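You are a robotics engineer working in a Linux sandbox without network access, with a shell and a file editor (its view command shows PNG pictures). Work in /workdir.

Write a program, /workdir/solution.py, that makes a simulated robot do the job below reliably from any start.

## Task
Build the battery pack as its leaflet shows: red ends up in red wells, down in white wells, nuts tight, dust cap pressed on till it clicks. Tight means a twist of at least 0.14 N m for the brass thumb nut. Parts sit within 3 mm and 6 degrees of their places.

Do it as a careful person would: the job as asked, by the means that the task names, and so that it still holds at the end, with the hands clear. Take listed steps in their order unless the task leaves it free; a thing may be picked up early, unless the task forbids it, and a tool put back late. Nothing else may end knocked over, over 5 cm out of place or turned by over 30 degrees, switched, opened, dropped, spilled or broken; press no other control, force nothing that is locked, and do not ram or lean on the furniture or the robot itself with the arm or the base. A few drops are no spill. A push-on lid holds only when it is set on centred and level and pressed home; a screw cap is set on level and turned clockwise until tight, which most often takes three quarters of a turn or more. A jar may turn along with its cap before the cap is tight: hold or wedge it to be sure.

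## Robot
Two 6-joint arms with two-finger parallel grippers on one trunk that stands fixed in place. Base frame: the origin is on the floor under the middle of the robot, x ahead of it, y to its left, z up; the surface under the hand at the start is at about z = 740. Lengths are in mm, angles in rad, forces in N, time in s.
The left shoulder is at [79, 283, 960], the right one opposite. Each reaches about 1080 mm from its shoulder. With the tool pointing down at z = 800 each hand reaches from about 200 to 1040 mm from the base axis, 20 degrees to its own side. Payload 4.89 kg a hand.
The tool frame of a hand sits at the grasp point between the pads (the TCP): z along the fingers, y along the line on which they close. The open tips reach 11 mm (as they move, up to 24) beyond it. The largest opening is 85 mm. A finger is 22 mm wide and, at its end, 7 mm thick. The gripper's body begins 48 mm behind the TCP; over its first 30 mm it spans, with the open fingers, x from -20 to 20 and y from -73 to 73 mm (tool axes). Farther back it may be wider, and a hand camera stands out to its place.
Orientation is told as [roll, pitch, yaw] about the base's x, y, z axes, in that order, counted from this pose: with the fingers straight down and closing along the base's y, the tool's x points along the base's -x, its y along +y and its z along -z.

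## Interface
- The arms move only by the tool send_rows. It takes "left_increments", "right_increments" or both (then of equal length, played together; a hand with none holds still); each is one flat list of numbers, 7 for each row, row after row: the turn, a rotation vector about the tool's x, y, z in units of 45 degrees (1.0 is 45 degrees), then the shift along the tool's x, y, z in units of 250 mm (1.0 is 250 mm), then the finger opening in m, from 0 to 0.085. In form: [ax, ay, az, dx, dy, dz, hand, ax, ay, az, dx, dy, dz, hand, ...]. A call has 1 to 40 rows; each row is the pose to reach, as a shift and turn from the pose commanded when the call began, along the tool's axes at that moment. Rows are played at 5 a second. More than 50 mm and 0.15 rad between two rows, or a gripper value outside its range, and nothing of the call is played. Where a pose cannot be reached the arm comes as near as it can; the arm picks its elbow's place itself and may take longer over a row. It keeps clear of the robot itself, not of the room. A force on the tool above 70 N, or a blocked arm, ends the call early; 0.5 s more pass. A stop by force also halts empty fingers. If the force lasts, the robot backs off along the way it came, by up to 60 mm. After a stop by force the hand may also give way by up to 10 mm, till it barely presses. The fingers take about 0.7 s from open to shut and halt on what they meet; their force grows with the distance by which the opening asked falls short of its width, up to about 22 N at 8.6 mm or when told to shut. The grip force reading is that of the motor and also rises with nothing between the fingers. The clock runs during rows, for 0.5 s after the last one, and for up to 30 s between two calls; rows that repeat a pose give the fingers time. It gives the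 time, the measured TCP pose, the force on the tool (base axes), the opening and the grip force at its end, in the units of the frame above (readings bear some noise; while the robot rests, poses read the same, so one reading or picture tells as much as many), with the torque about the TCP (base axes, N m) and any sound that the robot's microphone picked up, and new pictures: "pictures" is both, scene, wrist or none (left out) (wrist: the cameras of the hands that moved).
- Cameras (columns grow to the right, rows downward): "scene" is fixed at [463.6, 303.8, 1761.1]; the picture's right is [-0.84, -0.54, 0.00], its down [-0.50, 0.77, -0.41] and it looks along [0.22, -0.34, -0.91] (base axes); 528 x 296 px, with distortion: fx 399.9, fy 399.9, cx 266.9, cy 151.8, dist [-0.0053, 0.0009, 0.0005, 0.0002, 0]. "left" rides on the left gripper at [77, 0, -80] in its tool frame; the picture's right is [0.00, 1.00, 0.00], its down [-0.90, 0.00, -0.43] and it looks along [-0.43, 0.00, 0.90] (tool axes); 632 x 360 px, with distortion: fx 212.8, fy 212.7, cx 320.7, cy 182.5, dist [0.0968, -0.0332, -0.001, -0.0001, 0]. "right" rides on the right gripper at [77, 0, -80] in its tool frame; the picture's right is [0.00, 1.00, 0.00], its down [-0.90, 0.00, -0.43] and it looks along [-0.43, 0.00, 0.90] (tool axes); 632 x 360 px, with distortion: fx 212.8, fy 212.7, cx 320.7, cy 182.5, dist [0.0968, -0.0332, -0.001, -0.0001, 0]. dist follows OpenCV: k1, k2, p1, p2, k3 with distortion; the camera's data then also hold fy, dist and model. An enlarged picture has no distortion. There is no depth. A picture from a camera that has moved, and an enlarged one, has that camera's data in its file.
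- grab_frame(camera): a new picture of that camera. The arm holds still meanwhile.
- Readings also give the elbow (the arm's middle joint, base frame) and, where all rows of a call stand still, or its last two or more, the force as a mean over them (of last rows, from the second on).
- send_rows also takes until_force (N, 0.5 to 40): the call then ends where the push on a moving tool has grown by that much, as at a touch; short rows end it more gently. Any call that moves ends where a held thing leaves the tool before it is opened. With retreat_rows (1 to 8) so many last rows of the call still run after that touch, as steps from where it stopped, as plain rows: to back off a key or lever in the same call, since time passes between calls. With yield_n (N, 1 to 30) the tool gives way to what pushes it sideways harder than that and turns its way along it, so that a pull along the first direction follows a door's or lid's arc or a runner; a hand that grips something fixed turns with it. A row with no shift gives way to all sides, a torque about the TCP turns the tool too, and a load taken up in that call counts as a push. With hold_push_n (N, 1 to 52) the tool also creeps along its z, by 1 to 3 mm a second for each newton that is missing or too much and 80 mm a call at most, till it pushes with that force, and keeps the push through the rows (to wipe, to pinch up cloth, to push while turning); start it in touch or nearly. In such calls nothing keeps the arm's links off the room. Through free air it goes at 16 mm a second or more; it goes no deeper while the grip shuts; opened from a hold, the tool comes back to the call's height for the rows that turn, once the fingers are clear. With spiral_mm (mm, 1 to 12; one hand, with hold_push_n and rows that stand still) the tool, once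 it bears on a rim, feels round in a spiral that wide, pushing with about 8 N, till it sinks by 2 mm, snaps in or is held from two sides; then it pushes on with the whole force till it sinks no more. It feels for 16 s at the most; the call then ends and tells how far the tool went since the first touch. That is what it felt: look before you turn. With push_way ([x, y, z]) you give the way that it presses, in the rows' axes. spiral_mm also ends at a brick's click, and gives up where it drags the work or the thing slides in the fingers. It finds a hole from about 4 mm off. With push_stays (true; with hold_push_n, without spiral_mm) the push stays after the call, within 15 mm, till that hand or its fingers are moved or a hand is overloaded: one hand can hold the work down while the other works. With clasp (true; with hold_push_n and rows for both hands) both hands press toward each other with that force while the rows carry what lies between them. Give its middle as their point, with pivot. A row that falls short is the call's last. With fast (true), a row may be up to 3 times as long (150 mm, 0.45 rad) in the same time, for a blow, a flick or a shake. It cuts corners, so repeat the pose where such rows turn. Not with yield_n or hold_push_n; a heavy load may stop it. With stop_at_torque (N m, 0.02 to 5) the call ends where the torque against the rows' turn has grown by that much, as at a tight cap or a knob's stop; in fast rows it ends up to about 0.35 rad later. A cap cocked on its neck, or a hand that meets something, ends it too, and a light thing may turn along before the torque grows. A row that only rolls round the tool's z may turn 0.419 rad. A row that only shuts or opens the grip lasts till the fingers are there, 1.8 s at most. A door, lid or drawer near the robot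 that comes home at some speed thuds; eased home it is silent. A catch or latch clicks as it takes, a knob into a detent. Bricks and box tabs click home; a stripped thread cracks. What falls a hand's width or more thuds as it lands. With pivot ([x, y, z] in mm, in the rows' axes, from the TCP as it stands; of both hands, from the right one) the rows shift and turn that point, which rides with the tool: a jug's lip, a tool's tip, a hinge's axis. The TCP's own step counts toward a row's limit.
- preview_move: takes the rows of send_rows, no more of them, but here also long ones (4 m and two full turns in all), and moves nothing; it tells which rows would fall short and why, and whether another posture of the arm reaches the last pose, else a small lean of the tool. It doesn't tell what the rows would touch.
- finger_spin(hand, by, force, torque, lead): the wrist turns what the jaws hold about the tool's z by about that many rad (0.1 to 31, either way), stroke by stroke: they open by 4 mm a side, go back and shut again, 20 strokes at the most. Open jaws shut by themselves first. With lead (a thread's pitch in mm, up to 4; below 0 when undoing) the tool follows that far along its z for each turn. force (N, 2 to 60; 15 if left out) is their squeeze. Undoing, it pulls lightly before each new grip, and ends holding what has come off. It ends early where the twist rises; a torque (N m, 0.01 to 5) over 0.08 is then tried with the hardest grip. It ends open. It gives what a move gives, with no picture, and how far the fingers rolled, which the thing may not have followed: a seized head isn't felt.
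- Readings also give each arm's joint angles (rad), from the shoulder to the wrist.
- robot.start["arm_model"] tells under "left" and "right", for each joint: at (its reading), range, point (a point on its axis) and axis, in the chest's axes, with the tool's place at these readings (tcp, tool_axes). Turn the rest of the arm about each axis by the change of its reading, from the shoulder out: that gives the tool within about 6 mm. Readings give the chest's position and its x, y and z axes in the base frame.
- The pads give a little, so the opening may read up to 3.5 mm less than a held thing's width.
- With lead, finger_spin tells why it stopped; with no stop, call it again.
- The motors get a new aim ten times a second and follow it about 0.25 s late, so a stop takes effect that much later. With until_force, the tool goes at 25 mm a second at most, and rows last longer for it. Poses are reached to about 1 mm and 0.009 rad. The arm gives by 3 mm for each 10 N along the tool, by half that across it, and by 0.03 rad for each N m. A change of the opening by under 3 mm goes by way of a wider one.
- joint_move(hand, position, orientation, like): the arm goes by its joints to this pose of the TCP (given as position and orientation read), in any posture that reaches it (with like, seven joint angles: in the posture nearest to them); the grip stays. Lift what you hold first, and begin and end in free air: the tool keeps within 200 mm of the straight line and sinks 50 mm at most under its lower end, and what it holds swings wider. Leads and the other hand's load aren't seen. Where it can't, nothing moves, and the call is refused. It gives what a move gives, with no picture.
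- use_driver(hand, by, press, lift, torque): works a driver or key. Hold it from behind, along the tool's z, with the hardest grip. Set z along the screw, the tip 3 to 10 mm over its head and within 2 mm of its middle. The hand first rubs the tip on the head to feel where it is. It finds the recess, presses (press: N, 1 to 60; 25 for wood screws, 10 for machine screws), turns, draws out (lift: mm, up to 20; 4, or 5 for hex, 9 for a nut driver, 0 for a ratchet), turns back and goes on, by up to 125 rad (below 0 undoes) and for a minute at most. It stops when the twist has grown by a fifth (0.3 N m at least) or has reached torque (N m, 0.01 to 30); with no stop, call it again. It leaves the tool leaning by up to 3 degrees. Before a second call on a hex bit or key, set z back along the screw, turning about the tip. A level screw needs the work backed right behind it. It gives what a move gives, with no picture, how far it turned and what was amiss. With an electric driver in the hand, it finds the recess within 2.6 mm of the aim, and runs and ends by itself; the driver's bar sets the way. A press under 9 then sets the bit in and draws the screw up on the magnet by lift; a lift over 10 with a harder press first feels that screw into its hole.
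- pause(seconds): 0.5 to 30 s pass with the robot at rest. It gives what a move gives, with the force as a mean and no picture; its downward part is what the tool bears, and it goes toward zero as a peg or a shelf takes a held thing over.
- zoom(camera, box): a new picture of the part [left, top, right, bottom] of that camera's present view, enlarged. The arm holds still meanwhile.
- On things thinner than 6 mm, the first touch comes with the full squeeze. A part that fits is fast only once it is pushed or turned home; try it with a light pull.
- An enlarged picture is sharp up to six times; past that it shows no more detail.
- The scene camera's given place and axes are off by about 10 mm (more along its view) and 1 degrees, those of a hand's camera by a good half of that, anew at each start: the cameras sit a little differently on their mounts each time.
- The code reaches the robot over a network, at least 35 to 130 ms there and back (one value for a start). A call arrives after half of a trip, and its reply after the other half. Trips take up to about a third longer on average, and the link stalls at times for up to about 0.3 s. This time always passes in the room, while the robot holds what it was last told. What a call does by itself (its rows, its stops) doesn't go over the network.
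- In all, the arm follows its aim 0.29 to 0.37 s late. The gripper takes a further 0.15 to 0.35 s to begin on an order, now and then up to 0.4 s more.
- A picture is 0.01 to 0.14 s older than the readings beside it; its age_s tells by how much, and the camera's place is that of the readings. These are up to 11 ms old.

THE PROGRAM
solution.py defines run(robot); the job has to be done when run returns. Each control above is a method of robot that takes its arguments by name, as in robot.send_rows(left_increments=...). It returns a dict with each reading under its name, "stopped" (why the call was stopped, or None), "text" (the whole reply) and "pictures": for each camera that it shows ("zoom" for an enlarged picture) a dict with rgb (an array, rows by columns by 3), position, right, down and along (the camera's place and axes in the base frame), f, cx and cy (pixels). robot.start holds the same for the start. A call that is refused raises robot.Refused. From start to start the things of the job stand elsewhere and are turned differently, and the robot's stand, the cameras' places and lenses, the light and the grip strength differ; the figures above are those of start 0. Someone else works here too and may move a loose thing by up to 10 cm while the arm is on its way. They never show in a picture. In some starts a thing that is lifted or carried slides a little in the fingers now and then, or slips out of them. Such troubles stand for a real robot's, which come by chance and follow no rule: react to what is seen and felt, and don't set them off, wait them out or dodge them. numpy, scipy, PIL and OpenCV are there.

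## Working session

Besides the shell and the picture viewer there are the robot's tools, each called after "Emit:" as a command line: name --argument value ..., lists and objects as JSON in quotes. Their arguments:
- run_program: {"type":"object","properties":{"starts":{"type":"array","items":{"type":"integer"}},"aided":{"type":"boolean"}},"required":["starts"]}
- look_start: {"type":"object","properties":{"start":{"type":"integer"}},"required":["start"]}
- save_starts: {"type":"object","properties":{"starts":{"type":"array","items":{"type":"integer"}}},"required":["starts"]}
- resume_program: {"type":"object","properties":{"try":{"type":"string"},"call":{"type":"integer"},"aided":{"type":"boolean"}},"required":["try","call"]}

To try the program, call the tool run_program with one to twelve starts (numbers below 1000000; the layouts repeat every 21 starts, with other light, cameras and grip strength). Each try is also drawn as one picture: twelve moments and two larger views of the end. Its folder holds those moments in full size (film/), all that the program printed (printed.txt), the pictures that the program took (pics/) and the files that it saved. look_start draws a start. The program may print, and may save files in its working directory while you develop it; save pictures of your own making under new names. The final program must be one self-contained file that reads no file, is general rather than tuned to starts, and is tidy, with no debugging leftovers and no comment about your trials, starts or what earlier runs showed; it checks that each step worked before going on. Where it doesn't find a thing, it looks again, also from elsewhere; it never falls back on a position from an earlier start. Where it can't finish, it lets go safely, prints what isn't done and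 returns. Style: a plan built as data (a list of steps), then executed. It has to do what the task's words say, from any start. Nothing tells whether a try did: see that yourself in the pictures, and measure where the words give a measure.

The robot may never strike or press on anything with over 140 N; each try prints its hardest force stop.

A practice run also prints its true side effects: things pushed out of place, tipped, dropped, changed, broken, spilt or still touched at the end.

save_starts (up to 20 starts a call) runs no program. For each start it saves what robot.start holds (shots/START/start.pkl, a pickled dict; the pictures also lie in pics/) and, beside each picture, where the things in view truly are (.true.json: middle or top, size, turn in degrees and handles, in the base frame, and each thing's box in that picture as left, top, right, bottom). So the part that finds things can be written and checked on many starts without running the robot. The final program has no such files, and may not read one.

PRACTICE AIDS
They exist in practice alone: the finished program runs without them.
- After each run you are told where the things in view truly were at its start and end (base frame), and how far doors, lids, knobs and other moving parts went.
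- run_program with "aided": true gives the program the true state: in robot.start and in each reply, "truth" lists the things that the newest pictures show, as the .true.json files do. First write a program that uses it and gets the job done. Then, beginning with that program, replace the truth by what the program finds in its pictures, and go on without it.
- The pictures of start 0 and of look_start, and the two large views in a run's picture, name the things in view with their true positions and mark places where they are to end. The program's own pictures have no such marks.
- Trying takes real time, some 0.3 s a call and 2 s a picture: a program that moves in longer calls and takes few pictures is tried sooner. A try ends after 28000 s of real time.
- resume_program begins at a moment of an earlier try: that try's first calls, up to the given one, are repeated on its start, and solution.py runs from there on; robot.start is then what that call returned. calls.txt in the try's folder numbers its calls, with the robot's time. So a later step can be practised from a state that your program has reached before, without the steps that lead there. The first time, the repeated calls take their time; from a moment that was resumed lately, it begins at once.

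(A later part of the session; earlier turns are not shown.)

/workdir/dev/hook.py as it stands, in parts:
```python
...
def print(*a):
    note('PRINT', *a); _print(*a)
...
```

Emit:
run_program --starts '[21,22,23,24,25,26,27,28,29,51,57,58]'

```text
start 21: the program ran to its end; ended at 1362 s after 565 calls; force stops 0; side effects: none; picture: runs/032_start21/film.png
truly, at the start (base frame, mm): pack case middle [592.0, -43.0, 793.0], turned -91.0 degrees; purple cell middle [705.0, 77.0, 775.0], turned 111.0 degrees; purple cell middle [647.0, 202.0, 780.0], turned -40.0 degrees; purple cell middle [921.0, 244.0, 775.0], turned -111.0 degrees; purple cell middle [699.0, 254.0, 780.0], turned 60.0 degrees; purple cell middle [804.0, -11.0, 775.0], turned 31.0 degrees; purple cell middle [699.0, -34.0, 775.0], turned 39.0 degrees; green monitor board middle [857.0, 269.0, 777.0], turned -85.0 degrees; white sleeve middle [761.0, 32.0, 756.0], turned 12.0 degrees; white sleeve middle [800.0, 97.0, 756.0], turned -84.0 degrees; orange cell grid middle [718.0, -152.0, 744.0], turned -103.0 degrees; blue contact board middle [744.0, -332.0, 744.0], turned 40.0 degrees; grey pack lid middle [590.0, -225.0, 748.0], turned 33.0 degrees; brass thumb nut middle [854.0, -117.0, 746.0], turned 68.0 degrees; brass thumb nut middle [615.0, -323.0, 746.0], turned 56.0 degrees; red dust cap middle [681.0, 34.0, 747.0], turned 137.0 degrees
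truly, at the end (base frame, mm): pack case middle [594.0, -41.0, 793.0], turned -94.0 degrees; purple cell middle [577.0, -15.0, 780.0], turned 30.0 degrees; purple cell middle [613.0, -17.0, 780.0], turned -120.0 degrees; purple cell middle [610.0, -67.0, 780.0], turned -150.0 degrees; purple cell middle [576.0, -40.0, 780.0], turned -38.0 degrees; purple cell middle [574.0, -65.0, 780.0], turned -23.0 degrees; green monitor board middle [594.0, -41.0, 777.0], turned -94.0 degrees; white sleeve middle [590.0, -89.0, 776.0], turned -64.0 degrees; white sleeve middle [597.0, 7.0, 776.0], turned -165.0 degrees; orange cell grid middle [593.0, -41.0, 796.0], turned -94.0 degrees; blue contact board middle [594.0, -41.0, 819.0], turned 86.0 degrees; grey pack lid middle [594.0, -41.0, 831.0], turned 86.0 degrees; brass thumb nut middle [597.0, 7.0, 837.0], turned 65.0 degrees; brass thumb nut middle [590.0, -89.0, 837.0], turned 32.0 degrees; red dust cap middle [594.0, -41.0, 838.0], turned -94.0 degrees; red stick gimbal middle [633.0, -515.0, 762.0], turned -90.0 degrees
The battery pack is built.

start 22: the program ran to its end; ended at 1330 s after 560 calls; force stops 0; side effects: none; picture: runs/032_start22/film.png
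truly, at the start (base frame, mm): pack case middle [807.0, -30.0, 793.0], turned 14.0 degrees; purple cell middle [731.0, 71.0, 775.0], turned 57.0 degrees; purple cell middle [686.0, 211.0, 780.0], turned -41.0 degrees; purple cell middle [617.0, 248.0, 775.0], turned 127.0 degrees; purple cell middle [739.0, 262.0, 780.0], turned 59.0 degrees; purple cell middle [804.0, 59.0, 775.0], turned 38.0 degrees; purple cell middle [631.0, 98.0, 775.0], turned 0.0 degrees; green monitor board middle [851.0, 251.0, 777.0], turned -101.0 degrees; white sleeve middle [791.0, 291.0, 756.0], turned -146.0 degrees; white sleeve middle [678.0, 91.0, 756.0], turned 20.0 degrees; orange cell grid middle [658.0, -210.0, 744.0], turned -22.0 degrees; blue contact board middle [626.0, -18.0, 744.0], turned 176.0 degrees; grey pack lid middle [822.0, -145.0, 748.0], turned -159.0 degrees; brass thumb nut middle [624.0, -316.0, 746.0], turned -166.0 degrees; brass thumb nut middle [778.0, -391.0, 746.0], turned 64.0 degrees; red dust cap middle [824.0, -328.0, 747.0], turned -62.0 degrees
truly, at the end (base frame, mm): pack case middle [809.0, -26.0, 793.0], turned 10.0 degrees; purple cell middle [812.0, -43.0, 780.0], turned -66.0 degrees; purple cell middle [781.0, -12.0, 780.0], turned -29.0 degrees; purple cell middle [787.0, -48.0, 780.0], turned 133.0 degrees; purple cell middle [830.0, -4.0, 780.0], turned 66.0 degrees; purple cell middle [837.0, -39.0, 780.0], turned -24.0 degrees; green monitor board middle [808.0, -26.0, 777.0], turned -170.0 degrees; white sleeve middle [762.0, -35.0, 776.0], turned -140.0 degrees; white sleeve middle [856.0, -17.0, 776.0], turned -4.0 degrees; orange cell grid middle [809.0, -26.0, 796.0], turned 10.0 degrees; blue contact board middle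 [809.0, -26.0, 819.0], turned -170.0 degrees; grey pack lid middle [808.0, -26.0, 831.0], turned -170.0 degrees; brass thumb nut middle [856.0, -17.0, 837.0], turned -33.0 degrees; brass thumb nut middle [762.0, -34.0, 837.0], turned -97.0 degrees; red dust cap middle [808.0, -26.0, 838.0], turned 10.0 degrees; red stick gimbal middle [633.0, -515.0, 762.0], turned -90.0 degrees
The battery pack is built.

start 23: the program ran to its end; ended at 1360 s after 571 calls; force stops 0; side effects: none; picture: runs/032_start23/film.png
truly, at the start (base frame, mm): pack case middle [637.0, -16.0, 793.0], turned -170.0 degrees; purple cell middle [823.0, -39.0, 775.0], turned -93.0 degrees; purple cell middle [701.0, 212.0, 780.0], turned -13.0 degrees; purple cell middle [963.0, 249.0, 775.0], turned 121.0 degrees; purple cell middle [723.0, 282.0, 780.0], turned 87.0 degrees; purple cell middle [749.0, 61.0, 775.0], turned -92.0 degrees; purple cell middle [846.0, 313.0, 775.0], turned -142.0 degrees; green monitor board middle [842.0, 236.0, 777.0], turned -84.0 degrees; white sleeve middle [802.0, 3.0, 756.0], turned -20.0 degrees; white sleeve middle [626.0, 50.0, 756.0], turned 89.0 degrees; orange cell grid middle [649.0, -166.0, 744.0], turned -89.0 degrees; blue contact board middle [807.0, -195.0, 744.0], turned -110.0 degrees; grey pack lid middle [901.0, -161.0, 748.0], turned -93.0 degrees; brass thumb nut middle [933.0, -306.0, 746.0], turned 169.0 degrees; brass thumb nut middle [584.0, -157.0, 746.0], turned -178.0 degrees; red dust cap middle [672.0, -364.0, 747.0], turned -94.0 degrees
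truly, at the end (base frame, mm): pack case middle [641.0, -11.0, 793.0], turned -175.0 degrees; purple cell middle [615.0, 4.0, 780.0], turned -100.0 degrees; purple cell middle [667.0, -27.0, 780.0], turned -5.0 degrees; purple cell middle [618.0, -31.0, 780.0], turned -120.0 degrees; purple cell middle [640.0, 6.0, 780.0], turned 90.0 degrees; purple cell middle [665.0, 9.0, 780.0], turned -75.0 degrees; purple cell middle [643.0, -29.0, 780.0], turned -164.0 degrees; green monitor board middle [642.0, -11.0, 777.0], turned 5.0 degrees; white sleeve middle [689.0, -7.0, 776.0], turned -4.0 degrees; white sleeve middle [593.0, -15.0, 776.0], turned 173.0 degrees; orange cell grid middle [642.0, -11.0, 796.0], turned -176.0 degrees; blue contact board middle [642.0, -11.0, 819.0], turned -175.0 degrees; grey pack lid middle [642.0, -12.0, 831.0], turned 5.0 degrees; brass thumb nut middle [593.0, -15.0, 837.0], turned 151.0 degrees; brass thumb nut middle [689.0, -7.0, 837.0], turned 90.0 degrees; red dust cap middle [642.0, -12.0, 838.0], turned 4.0 degrees
The battery pack is built.

start 24: the program ran to its end; ended at 1404 s after 605 calls; force stops 0; side effects: none; picture: runs/032_start24/film.png
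truly, at the start (base frame, mm): pack case middle [655.0, 44.0, 793.0], turned -87.0 degrees; purple cell middle [636.0, -62.0, 775.0], turned 105.0 degrees; purple cell middle [596.0, 239.0, 780.0], turned -39.0 degrees; purple cell middle [482.0, 293.0, 775.0], turned -97.0 degrees; purple cell middle [647.0, 292.0, 780.0], turned 61.0 degrees; purple cell middle [565.0, 21.0, 775.0], turned 90.0 degrees; purple cell middle [763.0, 59.0, 775.0], turned -66.0 degrees; green monitor board middle [720.0, 316.0, 777.0], turned -92.0 degrees; white sleeve middle [769.0, 234.0, 756.0], turned 38.0 degrees; white sleeve middle [423.0, 221.0, 756.0], turned -110.0 degrees; orange cell grid middle [537.0, -92.0, 744.0], turned -93.0 degrees; blue contact board middle [737.0, -90.0, 744.0], turned -171.0 degrees; grey pack lid middle [909.0, -261.0, 748.0], turned 95.0 degrees; brass thumb nut middle [786.0, -288.0, 746.0], turned -161.0 degrees; brass thumb nut middle [591.0, -242.0, 746.0], turned 88.0 degrees; red dust cap middle [579.0, -320.0, 747.0], turned 132.0 degrees
truly, at the end (base frame, mm): pack case middle [658.0, 43.0, 793.0], turned -90.0 degrees; purple cell middle [676.0, 18.0, 780.0], turned -170.0 degrees; purple cell middle [676.0, 68.0, 780.0], turned -123.0 degrees; purple cell middle [640.0, 18.0, 780.0], turned 168.0 degrees; purple cell middle [640.0, 44.0, 780.0], turned -35.0 degrees; purple cell middle [640.0, 68.0, 780.0], turned 146.0 degrees; purple cell middle [676.0, 44.0, 780.0], turned -147.0 degrees; green monitor board middle [658.0, 44.0, 777.0], turned 90.0 degrees; white sleeve middle [658.0, -4.0, 776.0], turned 37.0 degrees; white sleeve middle [658.0, 91.0, 776.0], turned 169.0 degrees; orange cell grid middle [658.0, 43.0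, 796.0], turned -90.0 degrees; blue contact board middle [658.0, 43.0, 819.0], turned -90.0 degrees; grey pack lid middle [658.0, 43.0, 831.0], turned 90.0 degrees; brass thumb nut middle [658.0, -5.0, 837.0], turned -121.0 degrees; brass thumb nut middle [658.0, 91.0, 837.0], turned 51.0 degrees; red dust cap middle [658.0, 43.0, 838.0], turned -90.0 degrees
The battery pack is built.

start 25: the program ran to its end; ended at 266 s after 164 calls; force stops 0; side effects: none; picture: runs/032_start25/film.png
truly, at the start (base frame, mm): pack case middle [718.0, 31.0, 793.0], turned 1.0 degrees; purple cell middle [707.0, 112.0, 775.0], turned -105.0 degrees; purple cell middle [534.0, 288.0, 780.0], turned -23.0 degrees; purple cell middle [604.0, -20.0, 775.0], turned -120.0 degrees; purple cell middle [569.0, 353.0, 780.0], turned 77.0 degrees; purple cell middle [729.0, 225.0, 775.0], turned 43.0 degrees; purple cell middle [765.0, 128.0, 775.0], turned 86.0 degrees; green monitor board middle [745.0, 375.0, 777.0], turned -91.0 degrees; white sleeve middle [504.0, 121.0, 756.0], turned 96.0 degrees; white sleeve middle [692.0, -41.0, 756.0], turned 114.0 degrees; orange cell grid middle [477.0, -153.0, 744.0], turned -142.0 degrees; blue contact board middle [716.0, -146.0, 744.0], turned -122.0 degrees; grey pack lid middle [855.0, -215.0, 748.0], turned -137.0 degrees; brass thumb nut middle [634.0, 173.0, 746.0], turned 105.0 degrees; brass thumb nut middle [512.0, -60.0, 746.0], turned 89.0 degrees; red dust cap middle [637.0, -268.0, 747.0], turned 171.0 degrees
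truly, at the end (base frame, mm): pack case middle [718.0, 31.0, 793.0], turned 1.0 degrees; purple cell middle [707.0, 112.0, 775.0], turned -105.0 degrees; purple cell middle [534.0, 288.0, 780.0], turned -23.0 degrees; purple cell middle [604.0, -20.0, 775.0], turned -120.0 degrees; purple cell middle [569.0, 353.0, 780.0], turned 77.0 degrees; purple cell middle [729.0, 225.0, 775.0], turned 43.0 degrees; purple cell middle [765.0, 128.0, 775.0], turned 86.0 degrees; green monitor board middle [745.0, 375.0, 777.0], turned -91.0 degrees; white sleeve middle [504.0, 121.0, 756.0], turned 96.0 degrees; white sleeve middle [692.0, -41.0, 756.0], turned 114.0 degrees; orange cell grid middle [477.0, -153.0, 744.0], turned -142.0 degrees; blue contact board middle [716.0, -146.0, 744.0], turned -122.0 degrees; grey pack lid middle [855.0, -215.0, 748.0], turned -137.0 degrees; brass thumb nut middle [634.0, 173.0, 746.0], turned 105.0 degrees; brass thumb nut middle [512.0, -60.0, 746.0], turned 89.0 degrees; red dust cap middle [637.0, -268.0, 747.0], turned 171.0 degrees
survey: the case is not clear in the pictures
survey: the case is not clear in the pictures
survey: the case is not clear in the pictures
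Not done: all steps

start 26: the program ran to its end; ended at 1323 s after 597 calls; force stops 0; side effects: none; picture: runs/032_start26/film.png
truly, at the start (base frame, mm): pack case middle [704.0, -36.0, 793.0], turned -125.0 degrees; purple cell middle [538.0, -12.0, 775.0], turned -18.0 degrees; purple cell middle [555.0, 164.0, 780.0], turned -65.0 degrees; purple cell middle [583.0, -77.0, 775.0], turned -43.0 degrees; purple cell middle [624.0, 189.0, 780.0], turned 35.0 degrees; purple cell middle [614.0, 14.0, 775.0], turned -102.0 degrees; purple cell middle [756.0, 142.0, 775.0], turned -6.0 degrees; green monitor board middle [849.0, 194.0, 777.0], turned -97.0 degrees; white sleeve middle [702.0, 236.0, 756.0], turned -96.0 degrees; white sleeve middle [683.0, 74.0, 756.0], turned 52.0 degrees; orange cell grid middle [688.0, -430.0, 744.0], turned -113.0 degrees; blue contact board middle [676.0, -210.0, 744.0], turned -105.0 degrees; grey pack lid middle [829.0, -220.0, 748.0], turned -87.0 degrees; brass thumb nut middle [874.0, -343.0, 746.0], turned 91.0 degrees; brass thumb nut middle [820.0, -42.0, 746.0], turned -110.0 degrees; red dust cap middle [481.0, -385.0, 747.0], turned 10.0 degrees
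truly, at the end (base frame, mm): pack case middle [704.0, -34.0, 793.0], turned -128.0 degrees; purple cell middle [705.0, -3.0, 780.0], turned 69.0 degrees; purple cell middle [690.0, -23.0, 780.0], turned -3.0 degrees; purple cell middle [702.0, -64.0, 780.0], turned 107.0 degrees; purple cell middle [733.0, -25.0, 780.0], turned 105.0 degrees; purple cell middle [675.0, -42.0, 780.0], turned -78.0 degrees; purple cell middle [718.0, -45.0, 780.0], turned 63.0 degrees; green monitor board middle [704.0, -33.0, 777.0], turned -128.0 degrees; white sleeve middle [733.0, 5.0, 776.0], turned -49.0 degrees; white sleeve middle [674.0, -71.0, 776.0], turned 132.0 degrees; orange cell grid middle [704.0, -33.0, 796.0], turned -128.0 degrees; blue contact board middle [704.0, -33.0, 819.0], turned -128.0 degrees; grey pack lid middle [704.0, -33.0, 831.0], turned 52.0 degrees; brass thumb nut middle [674.0, -71.0, 837.0], turned 142.0 degrees; brass thumb nut middle [733.0, 4.0, 837.0], turned -115.0 degrees; red dust cap middle [704.0, -33.0, 838.0], turned 51.0 degrees
The battery pack is built.

start 27: the program ran to its end; ended at 1282 s after 555 calls; force stops 0; side effects: none; picture: runs/032_start27/film.png
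truly, at the start (base frame, mm): pack case middle [705.0, 33.0, 793.0], turned 143.0 degrees; purple cell middle [829.0, -27.0, 775.0], turned -102.0 degrees; purple cell middle [692.0, 200.0, 780.0], turned -40.0 degrees; purple cell middle [472.0, 149.0, 775.0], turned 35.0 degrees; purple cell middle [744.0, 252.0, 780.0], turned 60.0 degrees; purple cell middle [604.0, 117.0, 775.0], turned 122.0 degrees; purple cell middle [762.0, 307.0, 775.0], turned 20.0 degrees; green monitor board middle [895.0, 266.0, 777.0], turned -70.0 degrees; white sleeve middle [567.0, 254.0, 756.0], turned -119.0 degrees; white sleeve middle [845.0, -153.0, 756.0], turned -93.0 degrees; orange cell grid middle [710.0, -151.0, 744.0], turned 111.0 degrees; blue contact board middle [659.0, -367.0, 744.0], turned -83.0 degrees; grey pack lid middle [811.0, -367.0, 748.0], turned -153.0 degrees; brass thumb nut middle [779.0, -275.0, 746.0], turned -53.0 degrees; brass thumb nut middle [592.0, -257.0, 746.0], turned -177.0 degrees; red dust cap middle [589.0, -66.0, 747.0], turned -5.0 degrees
truly, at the end (base frame, mm): pack case middle [708.0, 34.0, 793.0], turned 140.0 degrees; purple cell middle [739.0, 31.0, 780.0], turned -162.0 degrees; purple cell middle [678.0, 36.0, 780.0], turned -67.0 degrees; purple cell middle [716.0, 4.0, 780.0], turned -7.0 degrees; purple cell middle [697.0, 20.0, 780.0], turned 96.0 degrees; purple cell middle [720.0, 48.0, 780.0], turned -59.0 degrees; green monitor board middle [708.0, 34.0, 777.0], turned -41.0 degrees; white sleeve middle [672.0, 65.0, 776.0], turned -163.0 degrees; white sleeve middle [745.0, 3.0, 776.0], turned -165.0 degrees; orange cell grid middle [708.0, 34.0, 796.0], turned 140.0 degrees; blue contact board middle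 [708.0, 34.0, 819.0], turned -40.0 degrees; grey pack lid middle [708.0, 33.0, 831.0], turned 140.0 degrees; brass thumb nut middle [672.0, 65.0, 837.0], turned -71.0 degrees; brass thumb nut middle [745.0, 3.0, 837.0], turned 117.0 degrees; red dust cap middle [708.0, 33.0, 838.0], turned -41.0 degrees; red stick gimbal middle [633.0, -515.0, 762.0], turned -90.0 degrees
The battery pack is built.

start 28: the program ran to its end; ended at 1493 s after 655 calls; force stops 0; side effects: none; picture: runs/032_start28/film.png
truly, at the start (base frame, mm): pack case middle [467.0, 54.0, 793.0], turned -65.0 degrees; purple cell middle [687.0, 264.0, 775.0], turned -65.0 degrees; purple cell middle [637.0, 101.0, 780.0], turned -39.0 degrees; purple cell middle [763.0, 51.0, 775.0], turned -15.0 degrees; purple cell middle [688.0, 154.0, 780.0], turned 61.0 degrees; purple cell middle [533.0, -53.0, 775.0], turned 21.0 degrees; purple cell middle [778.0, -104.0, 775.0], turned -40.0 degrees; green monitor board middle [832.0, 208.0, 777.0], turned -69.0 degrees; white sleeve middle [775.0, -50.0, 756.0], turned 114.0 degrees; white sleeve middle [942.0, 217.0, 756.0], turned -147.0 degrees; orange cell grid middle [567.0, -311.0, 744.0], turned 76.0 degrees; blue contact board middle [769.0, -396.0, 744.0], turned -5.0 degrees; grey pack lid middle [746.0, -213.0, 748.0], turned 132.0 degrees; brass thumb nut middle [699.0, -73.0, 746.0], turned 29.0 degrees; brass thumb nut middle [610.0, -141.0, 746.0], turned 118.0 degrees; red dust cap middle [842.0, -60.0, 747.0], turned 168.0 degrees
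truly, at the end (base frame, mm): pack case middle [472.0, 53.0, 793.0], turned -68.0 degrees; purple cell middle [465.0, 23.0, 780.0], turned -130.0 degrees; purple cell middle [455.0, 46.0, 780.0], turned -96.0 degrees; purple cell middle [488.0, 59.0, 780.0], turned -68.0 degrees; purple cell middle [479.0, 83.0, 780.0], turned 11.0 degrees; purple cell middle [498.0, 36.0, 780.0], turned -87.0 degrees; purple cell middle [445.0, 69.0, 780.0], turned 55.0 degrees; green monitor board middle [472.0, 53.0, 777.0], turned -68.0 degrees; white sleeve middle [454.0, 97.0, 776.0], turned -146.0 degrees; white sleeve middle [490.0, 9.0, 776.0], turned 30.0 degrees; orange cell grid middle [472.0, 53.0, 796.0], turned 113.0 degrees; blue contact board middle [472.0, 53.0, 819.0], turned 112.0 degrees; grey pack lid middle [472.0, 53.0, 831.0], turned -68.0 degrees; brass thumb nut middle [490.0, 8.0, 837.0], turned 14.0 degrees; brass thumb nut middle [454.0, 97.0, 837.0], turned 38.0 degrees; red dust cap middle [472.0, 53.0, 838.0], turned -68.0 degrees
sleeve 2: the sleeve has slid in the fingers
The battery pack is built.

start 29: the program ran to its end; ended at 1456 s after 619 calls; force stops 0; side effects: none; picture: runs/032_start29/film.png
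truly, at the start (base frame, mm): pack case middle [696.0, 107.0, 793.0], turned 16.0 degrees; purple cell middle [817.0, 113.0, 775.0], turned -167.0 degrees; purple cell middle [751.0, 317.0, 780.0], turned -55.0 degrees; purple cell middle [1041.0, 423.0, 775.0], turned 123.0 degrees; purple cell middle [815.0, 354.0, 780.0], turned 45.0 degrees; purple cell middle [926.0, 56.0, 775.0], turned -146.0 degrees; purple cell middle [819.0, 164.0, 775.0], turned -101.0 degrees; green monitor board middle [901.0, 392.0, 777.0], turned -87.0 degrees; white sleeve middle [825.0, 57.0, 756.0], turned -164.0 degrees; white sleeve middle [904.0, 134.0, 756.0], turned 180.0 degrees; orange cell grid middle [791.0, -92.0, 744.0], turned 128.0 degrees; blue contact board middle [961.0, -46.0, 744.0], turned 73.0 degrees; grey pack lid middle [925.0, -297.0, 748.0], turned -145.0 degrees; brass thumb nut middle [832.0, 0.0, 746.0], turned 3.0 degrees; brass thumb nut middle [879.0, 59.0, 746.0], turned 157.0 degrees; red dust cap middle [885.0, -85.0, 747.0], turned 9.0 degrees
truly, at the end (base frame, mm): pack case middle [702.0, 110.0, 793.0], turned 9.0 degrees; purple cell middle [700.0, 128.0, 780.0], turned -91.0 degrees; purple cell middle [724.0, 132.0, 780.0], turned -48.0 degrees; purple cell middle [680.0, 89.0, 780.0], turned 104.0 degrees; purple cell middle [675.0, 124.0, 780.0], turned 53.0 degrees; purple cell middle [730.0, 96.0, 780.0], turned -118.0 degrees; purple cell middle [705.0, 92.0, 780.0], turned 91.0 degrees; green monitor board middle [702.0, 110.0, 777.0], turned -171.0 degrees; white sleeve middle [750.0, 118.0, 776.0], turned -136.0 degrees; white sleeve middle [655.0, 103.0, 776.0], turned -161.0 degrees; orange cell grid middle [702.0, 110.0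, 796.0], turned -171.0 degrees; blue contact board middle [702.0, 110.0, 819.0], turned -171.0 degrees; grey pack lid middle [702.0, 110.0, 831.0], turned -171.0 degrees; brass thumb nut middle [655.0, 103.0, 837.0], turned 171.0 degrees; brass thumb nut middle [750.0, 117.0, 837.0], turned -148.0 degrees; red dust cap middle [702.0, 110.0, 838.0], turned 9.0 degrees
The battery pack is built.

start 51: the program ran to its end; ended at 1428 s after 606 calls; force stops 0; side effects: none; picture: runs/032_start51/film.png
truly, at the start (base frame, mm): pack case middle [531.0, -43.0, 793.0], turned -112.0 degrees; purple cell middle [703.0, 272.0, 775.0], turned -7.0 degrees; purple cell middle [583.0, 144.0, 780.0], turned -19.0 degrees; purple cell middle [751.0, -76.0, 775.0], turned 19.0 degrees; purple cell middle [613.0, 211.0, 780.0], turned 81.0 degrees; purple cell middle [637.0, -79.0, 775.0], turned -28.0 degrees; purple cell middle [616.0, -130.0, 775.0], turned -105.0 degrees; green monitor board middle [731.0, 169.0, 777.0], turned -97.0 degrees; white sleeve middle [832.0, 249.0, 756.0], turned 135.0 degrees; white sleeve middle [740.0, 235.0, 756.0], turned 33.0 degrees; orange cell grid middle [666.0, -427.0, 744.0], turned -88.0 degrees; blue contact board middle [480.0, -190.0, 744.0], turned 154.0 degrees; grey pack lid middle [685.0, -208.0, 748.0], turned -95.0 degrees; brass thumb nut middle [720.0, -299.0, 746.0], turned -11.0 degrees; brass thumb nut middle [593.0, -303.0, 746.0], turned -179.0 degrees; red dust cap middle [661.0, -324.0, 747.0], turned -22.0 degrees
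truly, at the end (base frame, mm): pack case middle [534.0, -41.0, 793.0], turned -117.0 degrees; purple cell middle [538.0, -71.0, 780.0], turned 84.0 degrees; purple cell middle [518.0, -33.0, 780.0], turned -128.0 degrees; purple cell middle [529.0, -10.0, 780.0], turned 71.0 degrees; purple cell middle [561.0, -27.0, 780.0], turned -14.0 degrees; purple cell middle [550.0, -49.0, 780.0], turned 21.0 degrees; purple cell middle [507.0, -55.0, 780.0], turned -63.0 degrees; green monitor board middle [534.0, -41.0, 777.0], turned 63.0 degrees; white sleeve middle [556.0, 2.0, 776.0], turned 29.0 degrees; white sleeve middle [512.0, -84.0, 776.0], turned -157.0 degrees; orange cell grid middle [534.0, -41.0, 796.0], turned 63.0 degrees; blue contact board middle [534.0, -41.0, 819.0], turned -117.0 degrees; grey pack lid middle [534.0, -41.0, 831.0], turned -117.0 degrees; brass thumb nut middle [556.0, 2.0, 837.0], turned -77.0 degrees; brass thumb nut middle [512.0, -83.0, 837.0], turned -178.0 degrees; red dust cap middle [534.0, -41.0, 838.0], turned 63.0 degrees
The battery pack is built.

start 57: the program ran to its end; ended at 1475 s after 627 calls; force stops 0; side effects: none; picture: runs/032_start57/film.png
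truly, at the start (base frame, mm): pack case middle [790.0, 43.0, 793.0], turned 177.0 degrees; purple cell middle [681.0, 209.0, 775.0], turned 78.0 degrees; purple cell middle [729.0, 324.0, 780.0], turned -33.0 degrees; purple cell middle [886.0, 383.0, 775.0], turned 26.0 degrees; purple cell middle [774.0, 382.0, 780.0], turned 67.0 degrees; purple cell middle [897.0, 25.0, 775.0], turned 121.0 degrees; purple cell middle [949.0, 321.0, 775.0], turned 172.0 degrees; green monitor board middle [864.0, 285.0, 777.0], turned -109.0 degrees; white sleeve middle [944.0, 51.0, 756.0], turned -178.0 degrees; white sleeve middle [921.0, 220.0, 764.0], turned 0.0 degrees; orange cell grid middle [777.0, 160.0, 744.0], turned 157.0 degrees; blue contact board middle [763.0, -99.0, 744.0], turned 107.0 degrees; grey pack lid middle [886.0, -96.0, 748.0], turned -107.0 degrees; brass thumb nut middle [592.0, 40.0, 746.0], turned 104.0 degrees; brass thumb nut middle [714.0, -209.0, 746.0], turned -59.0 degrees; red dust cap middle [1008.0, -177.0, 747.0], turned 113.0 degrees
truly, at the end (base frame, mm): pack case middle [794.0, 42.0, 793.0], turned 173.0 degrees; purple cell middle [792.0, 24.0, 780.0], turned 73.0 degrees; purple cell middle [767.0, 27.0, 780.0], turned -42.0 degrees; purple cell middle [796.0, 60.0, 780.0], turned 8.0 degrees; purple cell middle [817.0, 21.0, 780.0], turned 51.0 degrees; purple cell middle [771.0, 62.0, 780.0], turned 142.0 degrees; green monitor board middle [794.0, 42.0, 777.0], turned 173.0 degrees; white sleeve middle [746.0, 48.0, 776.0], turned 162.0 degrees; white sleeve middle [841.0, 36.0, 776.0], turned -61.0 degrees; orange cell grid middle [794.0, 42.0, 796.0], turned 173.0 degrees; blue contact board middle [794.0, 41.0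, 819.0], turned 173.0 degrees; grey pack lid middle [794.0, 42.0, 831.0], turned 173.0 degrees; brass thumb nut middle [746.0, 47.0, 837.0], turned -138.0 degrees; brass thumb nut middle [841.0, 36.0, 837.0], turned 174.0 degrees; red dust cap middle [794.0, 42.0, 838.0], turned 174.0 degrees; white face cover middle [473.0, -615.0, 747.0], turned -90.0 degrees
The battery pack is built.

start 58: the program ran to its end; ended at 262 s after 166 calls; force stops 0; side effects: none; picture: runs/032_start58/film.png
truly, at the start (base frame, mm): pack case middle [766.0, 113.0, 793.0], turned 170.0 degrees; purple cell middle [856.0, 272.0, 775.0], turned -152.0 degrees; purple cell middle [728.0, 280.0, 780.0], turned -46.0 degrees; purple cell middle [733.0, 25.0, 775.0], turned 91.0 degrees; purple cell middle [785.0, 326.0, 780.0], turned 54.0 degrees; purple cell middle [813.0, 7.0, 775.0], turned -176.0 degrees; purple cell middle [625.0, -87.0, 775.0], turned -93.0 degrees; green monitor board middle [928.0, 290.0, 777.0], turned -75.0 degrees; white sleeve middle [675.0, 369.0, 756.0], turned 63.0 degrees; white sleeve middle [623.0, -49.0, 756.0], turned -29.0 degrees; orange cell grid middle [591.0, 83.0, 744.0], turned -92.0 degrees; blue contact board middle [811.0, -123.0, 744.0], turned 104.0 degrees; grey pack lid middle [898.0, -115.0, 748.0], turned -90.0 degrees; brass thumb nut middle [684.0, -295.0, 746.0], turned -139.0 degrees; brass thumb nut middle [676.0, -121.0, 746.0], turned -150.0 degrees; red dust cap middle [691.0, -68.0, 747.0], turned -40.0 degrees
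truly, at the end (base frame, mm): pack case middle [766.0, 113.0, 793.0], turned 170.0 degrees; purple cell middle [856.0, 272.0, 775.0], turned -152.0 degrees; purple cell middle [728.0, 280.0, 780.0], turned -46.0 degrees; purple cell middle [733.0, 25.0, 775.0], turned 91.0 degrees; purple cell middle [785.0, 326.0, 780.0], turned 54.0 degrees; purple cell middle [813.0, 7.0, 775.0], turned -176.0 degrees; purple cell middle [625.0, -87.0, 775.0], turned -93.0 degrees; green monitor board middle [928.0, 290.0, 777.0], turned -75.0 degrees; white sleeve middle [675.0, 369.0, 756.0], turned 63.0 degrees; white sleeve middle [623.0, -49.0, 756.0], turned -29.0 degrees; orange cell grid middle [591.0, 83.0, 744.0], turned -92.0 degrees; blue contact board middle [811.0, -123.0, 744.0], turned 104.0 degrees; grey pack lid middle [898.0, -115.0, 748.0], turned -90.0 degrees; brass thumb nut middle [684.0, -295.0, 746.0], turned -139.0 degrees; brass thumb nut middle [676.0, -121.0, 746.0], turned -150.0 degrees; red dust cap middle [691.0, -68.0, 747.0], turned -40.0 degrees
survey: the case is not clear in the pictures
survey: the case is not clear in the pictures
survey: the case is not clear in the pictures
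Not done: all steps
```

```bash
cd /workdir; grep -n "not clear" -B62 -A12 src/b_vision.py src/d_bench.py | cut -d- -f2- | cut -c1-120 | head -190; ls runs/032_start25/pics | head -50
```

```text
265-        return np.concatenate([((view.project(points, moved(by)) - pixels) * normals).sum(1) / scale
266-                               for view, points, pixels, normals, scale in matches])
267-
268-    for width in (reach, 0.6 * reach, 0.4, 0.35):
269-        matches, count = [], 0
270-        for view in views:
271-            points, pixels, normals = expected_edges(view, shape, moved(motion), others, feet)
272-            if len(points):
273-                scale = view.focal / np.linalg.norm(frame[:3, 3] - view.frame[:3, 3])
274-                offset, found = nearest_edges(view, pixels, normals, max(2.0, width * scale))
275-                pixels = pixels + offset[:, None] * normals
276-                matches.append((view, points[found], pixels[found], normals[found], scale))
277-                count += len(points)
278-        if sum(len(match[1]) for match in matches) < 12:
279-            return Fit(frame, 0.0, count, [])
280-        for _ in range(4):
281-            errors = misfit(motion)
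282-            slopes = np.array([misfit(motion + 0.01 * step) - errors
283-                               for step in np.diag(sigmas)]).T / 0.01
284-            weights = 1 / (1 + (3 * errors / width) ** 2) / 0.4 ** 2
285-            pull = slopes.T * weights @ errors + prior @ (motion / sigmas)
286-            motion -= sigmas * np.linalg.solve(slopes.T * weights @ slopes + prior, pull)
287-        limit = np.concatenate([np.full(len(points), max(0.3, 0.9 / scale))
288-                                for _, points, _, _, scale in matches])
289-        good = (np.abs(misfit(motion)) < limit).sum()
290-    return Fit(moved(motion), good / count, count, matches)
291-
292-
293-def best_of(fits):
294-    return max(fits, key=lambda fit: fit.support)
295-
296-
297-FIXED = 1e-4
298-ON_TABLE = (5, 5, FIXED, FIXED, FIXED, 0.2)
299-UNTURNED = (1, 1, FIXED, FIXED, FIXED, FIXED)
300-PLAY = (0.4, 0.4, FIXED, FIXED, FIXED, 0.005)
301-ON_SEAT = (FIXED, 1, 5, 0.02, FIXED, 0.02)
302-FREE = (10, 10, 10, 0.1, 0.1, 0.2)
303-TUMBLED = (3, 3, 3, 0.1, 0.1, 0.1)
304-
305-
306-def calibrate(views, guesses):
307-    """Finds the error of a camera's mount from its views of the case, and the case's pose."""
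308-    def free_fit(view, guess):
309-        return refine([view], CASE, refine([view], CASE, guess, FREE, reach=2.0).pose, FREE)
310-
311-    def apply(values):
312-        camera.error = pose(values[:3], values[3:6])
313-        return pose((*values[6:8], TABLE), (0, 0, values[8]))
314-
315-    def misfit(values):
316-        place = apply(values)
317-        return np.concatenate([((view.project(points, place) - pixels) * normals).sum(1) / scale
318-                               for fit in fits
319-                               for view, points, pixels, normals, scale in fit.matches])
320-
321-    camera, case = views[0].camera, guesses[0]
322-    before = camera.error
323-    spans = {0: (7.5, 1.5), 1: (7.5, 1.5), 2: (16, 2), 5: (0.12, 0.03)}
324-    fits = [free_fit(view, search([view], CASE, guess, spans))
325-            for view, guess in zip(views, guesses)]
326-    if sum(fit.support > 0.42 for fit in fits) < 3:
src/b_vision.py:327:        raise Trouble('the case is not clear in the pictures')
328-    values = np.r_[camera.error[:3, 3], turn_of(camera.error), case[:2, 3], heading(case)]
329-    for softness in (2.0, 0.5, 0.2, 0.2):
330-        values = least_squares(misfit, values, x_scale='jac', loss='cauchy', f_scale=softness).x
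331-        case = apply(values)
332-        fits = [best_of([fit, free_fit(view, case)]) for view, fit in zip(views, fits)]
333-    if np.median(np.abs(misfit(values))) > 0.5:
334-        camera.error = before
335-        raise Trouble('the pictures of the case do not agree')
336-    return case
337-
338-
339-# ---------------------------------------------------------------- searching the table
000_left.json
000_left.png
000_right.json
000_right.png
000_scene.json
000_scene.png
006_zoom.json
006_zoom.png
009_zoom.json
009_zoom.png
013_zoom.json
013_zoom.png
017_zoom.json
017_zoom.png
021_zoom.json
021_zoom.png
024_zoom.json
024_zoom.png
030_zoom.json
030_zoom.png
034_zoom.json
034_zoom.png
036_zoom.json
036_zoom.png
040_zoom.json
040_zoom.png
042_zoom.json
042_zoom.png
046_zoom.json
046_zoom.png
049_zoom.json
049_zoom.png
053_zoom.json
053_zoom.png
057_zoom.json
057_zoom.png
061_zoom.json
061_zoom.png
069_zoom.json
069_zoom.png
072_zoom.json
072_zoom.png
076_zoom.json
076_zoom.png
080_zoom.json
080_zoom.png
084_zoom.json
084_zoom.png
087_zoom.json
087_zoom.png
```

```bash
cd /workdir; grep -n "def survey" -B5 -A75 src/d_bench.py; grep -n zoom runs/032_start25/calls.txt | head -22 | cut -c1-150
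```

```text
156-                tool = hand.within_reach(shift(-15, 0, 8) @ tool)
157-            self.travel(hand, tool, Hand.OPEN)
158-            views.append(hand.look(points))
159-        return views
160-
161:    def survey(self):
162-        """Looks over the whole table and notes the case, the loose parts and all else."""
163-        views = self.first_views = self.views_of_table()
164-        for hand in self.hands:
165-            hand.camera.learn_tint([view for view in views if view.camera is hand.camera])
166-        self.find_case(self.map_ground(views))
167-        self.find_parts(self.map_ground(views))
168-        for shape, frame in self.things():
169-            self.clear_ground(shape, frame)
170-            if shape is BOARD:
171-                holder = BOARD_HOLDER.outline(BOARD_HOLDER.z1, 6)[0]
172-                self.ground = np.vstack([self.ground, carry(frame, holder)])
173-
174-    def chart_mat(self, views):
175-        return Chart(views, np.mean(self.mat, axis=0), np.ptp(self.mat, axis=0) / 2 + 120)
176-
177-    def off_mat(self, places):
178-        return np.maximum(self.mat[0] - places, places - self.mat[1]).max(-1).clip(0)
179-
180-    def map_ground(self, views):
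181-        """Notes where the mat is and what stands about; returns a chart of the mat."""
182-        wide = Chart(views, (730, 0), np.array([430, 700]), 4.0)
183-        heights, leaflets = wide.relief()
184-        mat = wide.places[wide.mat()]
185-        self.mat = mat.min(0), mat.max(0)
186-        chart = self.chart_mat(views)
187-        nearness = 1 / (1 + (self.off_mat(chart.places) / 70) ** 4)
188-        self.likely = nearness * ~chart.taken_from(wide, leaflets)
189-        sparse = (np.indices(wide.shape) % 3 == 0).all(0)
190-        standing = (heights > 0) & (sparse | (self.off_mat(wide.places) < 70) & ~leaflets)
191-        standing &= wide.places[..., 0] > self.mat[0][0] + 12       # here the table ends
192-        self.ground = np.c_[wide.places[standing], TABLE + heights[standing]]
193-        return chart
194-
195-    def matches(self, chart, looks, margin):
196-        """What has one of these looks and is not known yet, best first, as (score, part)."""
197-        def vacant(foot):
198-            points = chart.points(foot + margin + 1)
199-            return self.likely * np.all([shape.distance(carry(inverse(frame), points)) > margin
200-                                         for shape, frame in self.things()], axis=0)
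201-
202-        found = []
203-        matches = [(score, Part(SLEEVE if look is LYING_SLEEVE else look, frame)) for look in looks
204-                   for foot in ((0, PLATE_TOP) if look in SMALL_PARTS else (0,))
205-                   for score, frame in chart.find(look, 12, vacant(foot), foot)]
206-        for score, part in sorted(matches, key=lambda match: -match[0]):
207-            if all(apart(part.pose, other.pose) > 15 for _, other in found):
208-                found.append((score, part))
209-        return found
210-
211-    def clear_ground(self, shape, frame):
212-        self.ground = self.ground[shape.beside(frame, self.ground) > 7]
213-
214-    def find_case(self, chart):
215-        """Finds the case, and calibrates each camera on it."""
216-        red_wells = np.minimum(1, 8 * chart.share_round('red', DECK, 70))     # unlike the cell tray
217-        guess = chart.find(CASE, 1, self.likely * red_wells)[0][1]
218-        for hand in reversed(self.hands):
219-            views = self.views_round(hand, guess[:3, 3], corners(CASE, guess, 25))
220-            guesses = [Chart([view], guess[:2, 3], 110).find(CASE, 1)[0][1] for view in views]
221-            guess = calibrate(views, [nearest_turn(g, guess, np.pi) for g in guesses])
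222-        self.case = guess
223-
224-    def find_parts(self, chart):
225-        """Notes the best matches for the parts of the kit as the loose parts."""
226-        self.loose = []
227-        for looks, count in KIT:
228-            best = self.matches(chart, looks, 6)[:count]
229-            self.loose += [part for score, part in best if score > 0.1]
230-
231-    # ---- seeking what has gone astray
232-
233-    def evidence_round(self, shape, middle, half):
234-        box = middle + np.array(list(itertools.product((half, -half), (half, -half), (30, -30))))
235-        views = self.views_round(self.nearest_hand(pose(middle)), middle, box)
236-        return Evidence(views, shape, self.things())
5:5 7.4 s zoom
8:8 11.1 s zoom
11:11 14.7 s zoom
14:14 18.8 s zoom
17:17 23.0 s zoom
20:20 26.9 s zoom
25:25 34.3 s zoom
28:28 38.0 s zoom
30:30 40.4 s zoom
33:33 44.4 s zoom
35:35 47.4 s zoom
38:38 51.2 s zoom
40:40 55.9 s zoom
43:43 62.0 s zoom
46:46 68.1 s zoom
49:49 74.1 s zoom
55:55 88.2 s zoom
58:58 91.9 s zoom
61:61 95.5 s zoom
64:64 99.6 s zoom
67:67 103.8 s zoom
70:70 107.7 s zoom
```

```bash
cd /workdir; python3 - <<'E'
import cv2,glob,numpy as np
rows=[]
for s in (25,58):
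    fs=sorted(glob.glob(f'runs/032_start{s}/pics/*_zoom.png'))
    print(s,len(fs))
    ims=[cv2.imread(f) for f in fs[12:16]]
    rows.append(np.hstack([cv2.resize(i,(480,400)) for i in ims]))
cv2.imwrite('v/fail.png',np.vstack(rows))
E
sed -n 1,215p src/b_vision.py
```

```text
25 48
58 48


# ---------------------------------------------------------------- pictures

MAT_TINT = np.array([0.80, 1.0, 0.85], np.float32)


class Camera:
    """What is learnt about a hand camera: the error of its mount and how it sees the green mat."""

    def __init__(self, picture):
        self.focal, self.centre = picture['f'], np.array([picture['cx'], picture['cy']])
        self.size = np.array(picture['rgb'].shape[1::-1])
        self.error = np.eye(4)
        self.mat = MAT_TINT * 140
        self.offsets = []           # where the pictures tell that it sits, in the tool frame
        self.told = None            # their mean

    def box_round(self, points):
        """The part of the camera's picture that holds these points of the tool frame."""
        local = carry(inverse(self.mount), points)
        rays = (local[:, :2] / np.maximum(local[:, 2:], 1)).clip(-1.5, 1.5)
        square = (rays ** 2).sum(1, keepdims=True).clip(0, 1.5)
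        pixels = self.focal * rays * (1 + 0.097 * square - 0.033 * square ** 2) + self.centre
        low, high = pixels.min(0), pixels.max(0)
        size = self.size * np.clip(((high - low) / self.size).max(), 1 / 6, 1)
        corner = ((low + high - size) / 2).clip(0, self.size - size)
        return [*corner, *(corner + size)]

    def learn_tint(self, views):
        pixels = np.vstack([view.rgb[::4, ::4].reshape(-1, 3) for view in views])
        hue, sat, value = cv2.cvtColor(pixels[None] / np.float32(255), cv2.COLOR_RGB2HSV)[0].T
        mat = (hue > 70) & (hue < 180) & (sat > 0.08) & (sat < 0.45) & (value > 0.2)
        if mat.sum() > 500:
            self.mat = np.median(pixels[mat], axis=0).astype(np.float32)
        for view in views:
            view.__dict__.pop('colours', None)

    def learn_place(self, offset):
        if len(self.offsets) < 12:
            self.offsets.append(offset)
            rest = [inverse(offset) @ other for other in self.offsets]
            self.told = offset @ pose(np.mean([r[:3, 3] for r in rest], axis=0),
                                      np.mean([turn_of(r) for r in rest], axis=0))

    @property
    def mount(self):
        """The camera's pose in the tool frame."""
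        return self.told @ self.error


def camera_pose(picture):
    axes = np.array([picture['right'], picture['down'], picture['along']], float).T
    return pose(picture['position'], Rotation.from_matrix(axes).as_rotvec())


class View:
    """An enlarged picture of a hand camera, with the fingers that stand in it."""

    def __init__(self, picture, camera, tool, gap):
        self.rgb = np.ascontiguousarray(picture['rgb'])
        self.focal = picture['f']
        self.centre = np.array([picture['cx'], picture['cy']])
        self.told = camera_pose(picture)
        self.camera = camera
        self.fingers = gripper(gap)
        camera.learn_place(inverse(tool) @ self.told)

    @property
    def frame(self):
        return self.told @ self.camera.error

    @property
    def tool(self):
        return self.frame @ inverse(self.camera.mount)

    def project(self, points, frame=np.eye(4)):
        """The pixels of points that are given in this frame."""
        local = carry(inverse(self.frame) @ frame, points)
        return self.focal * local[..., :2] / np.maximum(local[..., 2:], 1) + self.centre

    def inside(self, pixels, border=4):
        size = np.array(self.rgb.shape[1::-1])
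        return ((pixels > border) & (pixels < size - 1 - border)).all(-1)

    def unhidden(self, points, frame, others=()):
        """Which points of this frame no finger and none of the other (shape, pose) pairs hide."""
        seen = self.inside(self.project(points, frame))
        for shape, place in [(self.fingers, self.tool), *others]:
            local = carry(inverse(place) @ frame, points)
            eye = (inverse(place) @ self.frame)[:3, 3]
            for prism in shape.solids:
                seen &= ~prism.hides(local, eye, 0.6)
        return seen

    @cached_property
    def smooth(self):
        return cv2.GaussianBlur(np.sqrt(self.rgb / np.float32(255)), (0, 0), 0.8)

    @cached_property
    def colours(self):
        """Masks of the colours that matter, judged against the look of the mat."""
        rgb = cv2.GaussianBlur(self.rgb, (0, 0), 0.6) * (MAT_TINT / self.camera.mat)
        hue, sat, value = cv2.split(cv2.cvtColor(rgb.astype(np.float32), cv2.COLOR_RGB2HSV))
        greenish = (hue > 95) & (hue < 175)
        bluish = (hue > 190) & (hue < 236)
        masks = {
            'red': ((hue > 335) | (hue < 12)) & (sat > 0.25) & (value > 0.35),
            'orange': (hue >= 12) & (hue < 36) & (sat > 0.33) & (value > 0.5),
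            'yellow': (hue < 70) & (((hue >= 34) & (sat > 0.33) & (value > 0.3))
                                    | ((hue > 44) & (sat > 0.17) & (value > 1.4))),
            'green': greenish & (sat > 0.29),
            'blue': bluish & (sat > 0.25) & (sat + value / 2 > 1.03) & (value > 0.6),
            'purple': (hue >= 238) & (hue < 335) & (sat > np.where(hue > 255, 0.07, 0.18)),
            'white': (sat < 0.15) & (value > 0.95),
            'pale': (sat < 0.25) & (value > 0.8),
            'dark': (value < 0.9) & ((sat < 0.1) | (~greenish & (sat < 0.2)) | (value < 0.25)),
            'mat': greenish & (sat > 0.11) & (sat < 0.38) & (value > 0.3)}
        masks['floor'] = masks['mat'] | (bluish & (sat > 0.17) & (value > 0.3) & ~masks['blue'])
        masks['well'] = masks['red'] | masks['white']
        masks['hole'] = self.holes(rgb.min(2))
        return {name: mask.astype(np.uint8) * 255 for name, mask in masks.items()}

    @property
    def scale(self):
        """Pixels to the mm, on the table."""
        return self.focal / (self.frame[2, 3] - TABLE)

    def holes(self, light):
        """Where a small dark spot has white all round it."""
        size = int(9 * self.scale) | 1
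        slant = np.eye(int(0.7 * size) | 1)
        lines = [np.ones((size, 1)), np.ones((1, size)), slant, slant[::-1]]
        filled = np.min([cv2.morphologyEx(light, cv2.MORPH_CLOSE, np.uint8(k)) for k in lines], 0)
        return cv2.dilate(np.uint8((filled > 1) & (light < 0.8 * filled)), None)

    def draw(self, mask, prism, frame, value):
        corners = [[*xy, z] for xy in prism.contour[::6] for z in (prism.z0, prism.z1)]
        hull = cv2.convexHull(self.project(corners, frame).clip(-9e3, 9e3).astype(np.int32))
        cv2.fillConvexPoly(mask, hull, value)

    @cached_property
    def open_pixels(self):
        """A mask of where no finger stands in the picture."""
        mask = np.full(self.rgb.shape[:2], 255, np.uint8)
        for prism in self.fingers.solids[3:]:
            self.draw(mask, prism, self.tool, 0)
        return cv2.erode(mask, np.ones((9, 9), np.uint8))

    def wide_patches(self, mask, width):
        """The parts of a mask that are at least this wide on the table, small gaps aside."""
        def grow(region, by):
            return cv2.distanceTransform(np.uint8(~region), cv2.DIST_L2, 5) <= by * self.scale

        closed = ~grow(~grow(mask > 0, width / 4), width / 4)
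        return grow(~grow(~closed, width / 2), 0.7 * width)

    def share(self, colour, points, frame):
        """How many of these points show this colour, as a share of those in the picture."""
        pixels = self.project(points, frame)
        u, v = np.round(pixels[self.inside(pixels)]).astype(int).T
        return self.colours[colour][v, u].mean() / 255 if len(u) else 0.0

    def cell_at(self, frame):
        """Which way up the cell stands that has its foot at this pose."""
        red = self.share('red', spot(7, 70).outline(70, 1.0)[0], frame)
        return CELL_RED_UP if red > 0.5 else CELL_RED_DOWN


# ---------------------------------------------------------------- fitting outlines

@dataclass
class Fit:
    pose: np.ndarray
    support: float      # share of the expected edge points at which the pictures show an edge
    count: int          # of expected edge points
    matches: list


def expected_edges(view, shape, frame, others, feet):
    """The edge points that a view should show of a shape, their pixels and their normals there."""
    points, tangents = shape.edges((inverse(frame) @ view.frame)[:3, 3], feet)
    seen = view.unhidden(points, frame, others)
    points, tangents = points[seen], tangents[seen]
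    pixels = view.project(points, frame)
    along = view.project(points + 0.1 * tangents, frame) - pixels
    along /= np.linalg.norm(along, axis=1)[:, None] + 1e-9
    return points, pixels, np.c_[along[:, 1], -along[:, 0]]


def nearest_edges(view, pixels, normals, reach):
    """How far along each normal the picture's edge lies, and whether there is one."""
    steps = np.arange(-np.ceil(reach) - 1, np.ceil(reach) + 1.1, 0.5)
    profile = 0
    for aside in (-1.5, 0, 1.5):
        at = (pixels[:, None] + steps[:, None] * normals[:, None]
              + aside * (normals[:, ::-1] * [1, -1])[:, None]).astype(np.float32)
        profile += cv2.remap(view.smooth, at, None, cv2.INTER_LINEAR,
                             borderMode=cv2.BORDER_REPLICATE) / 3
    slope = np.linalg.norm(profile[:, 2:] - profile[:, :-2], axis=2)
    before, here, after, steps = slope[:, :-2], slope[:, 1:-1], slope[:, 2:], steps[2:-2]
    peaks = here * (here >= before) * (here >= after)
    best = np.argmax(np.sqrt(peaks) * np.exp(-(steps / reach) ** 2), axis=1)
    a, b, c, peak = (values[np.arange(len(best)), best] for values in (before, here, after, peaks))
    offset = steps[best] + 0.25 * np.clip((a - c) / np.minimum(a - 2 * b + c, -1e-9), -2, 2)
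    return offset, peak > 0.012


class Outline:
    """The edges that a view should show of a shape, to judge poses some steps from this one."""

    def __init__(self, view, shape, frame, others, feet, step):
        points, _, normals = expected_edges(view, shape, frame, others, feet)
        pick = np.linspace(0, len(points) - 1, min(len(points), 220)).astype(int)
        self.view, self.points, normals = view, points[pick], normals[pick].astype(np.float32)
```

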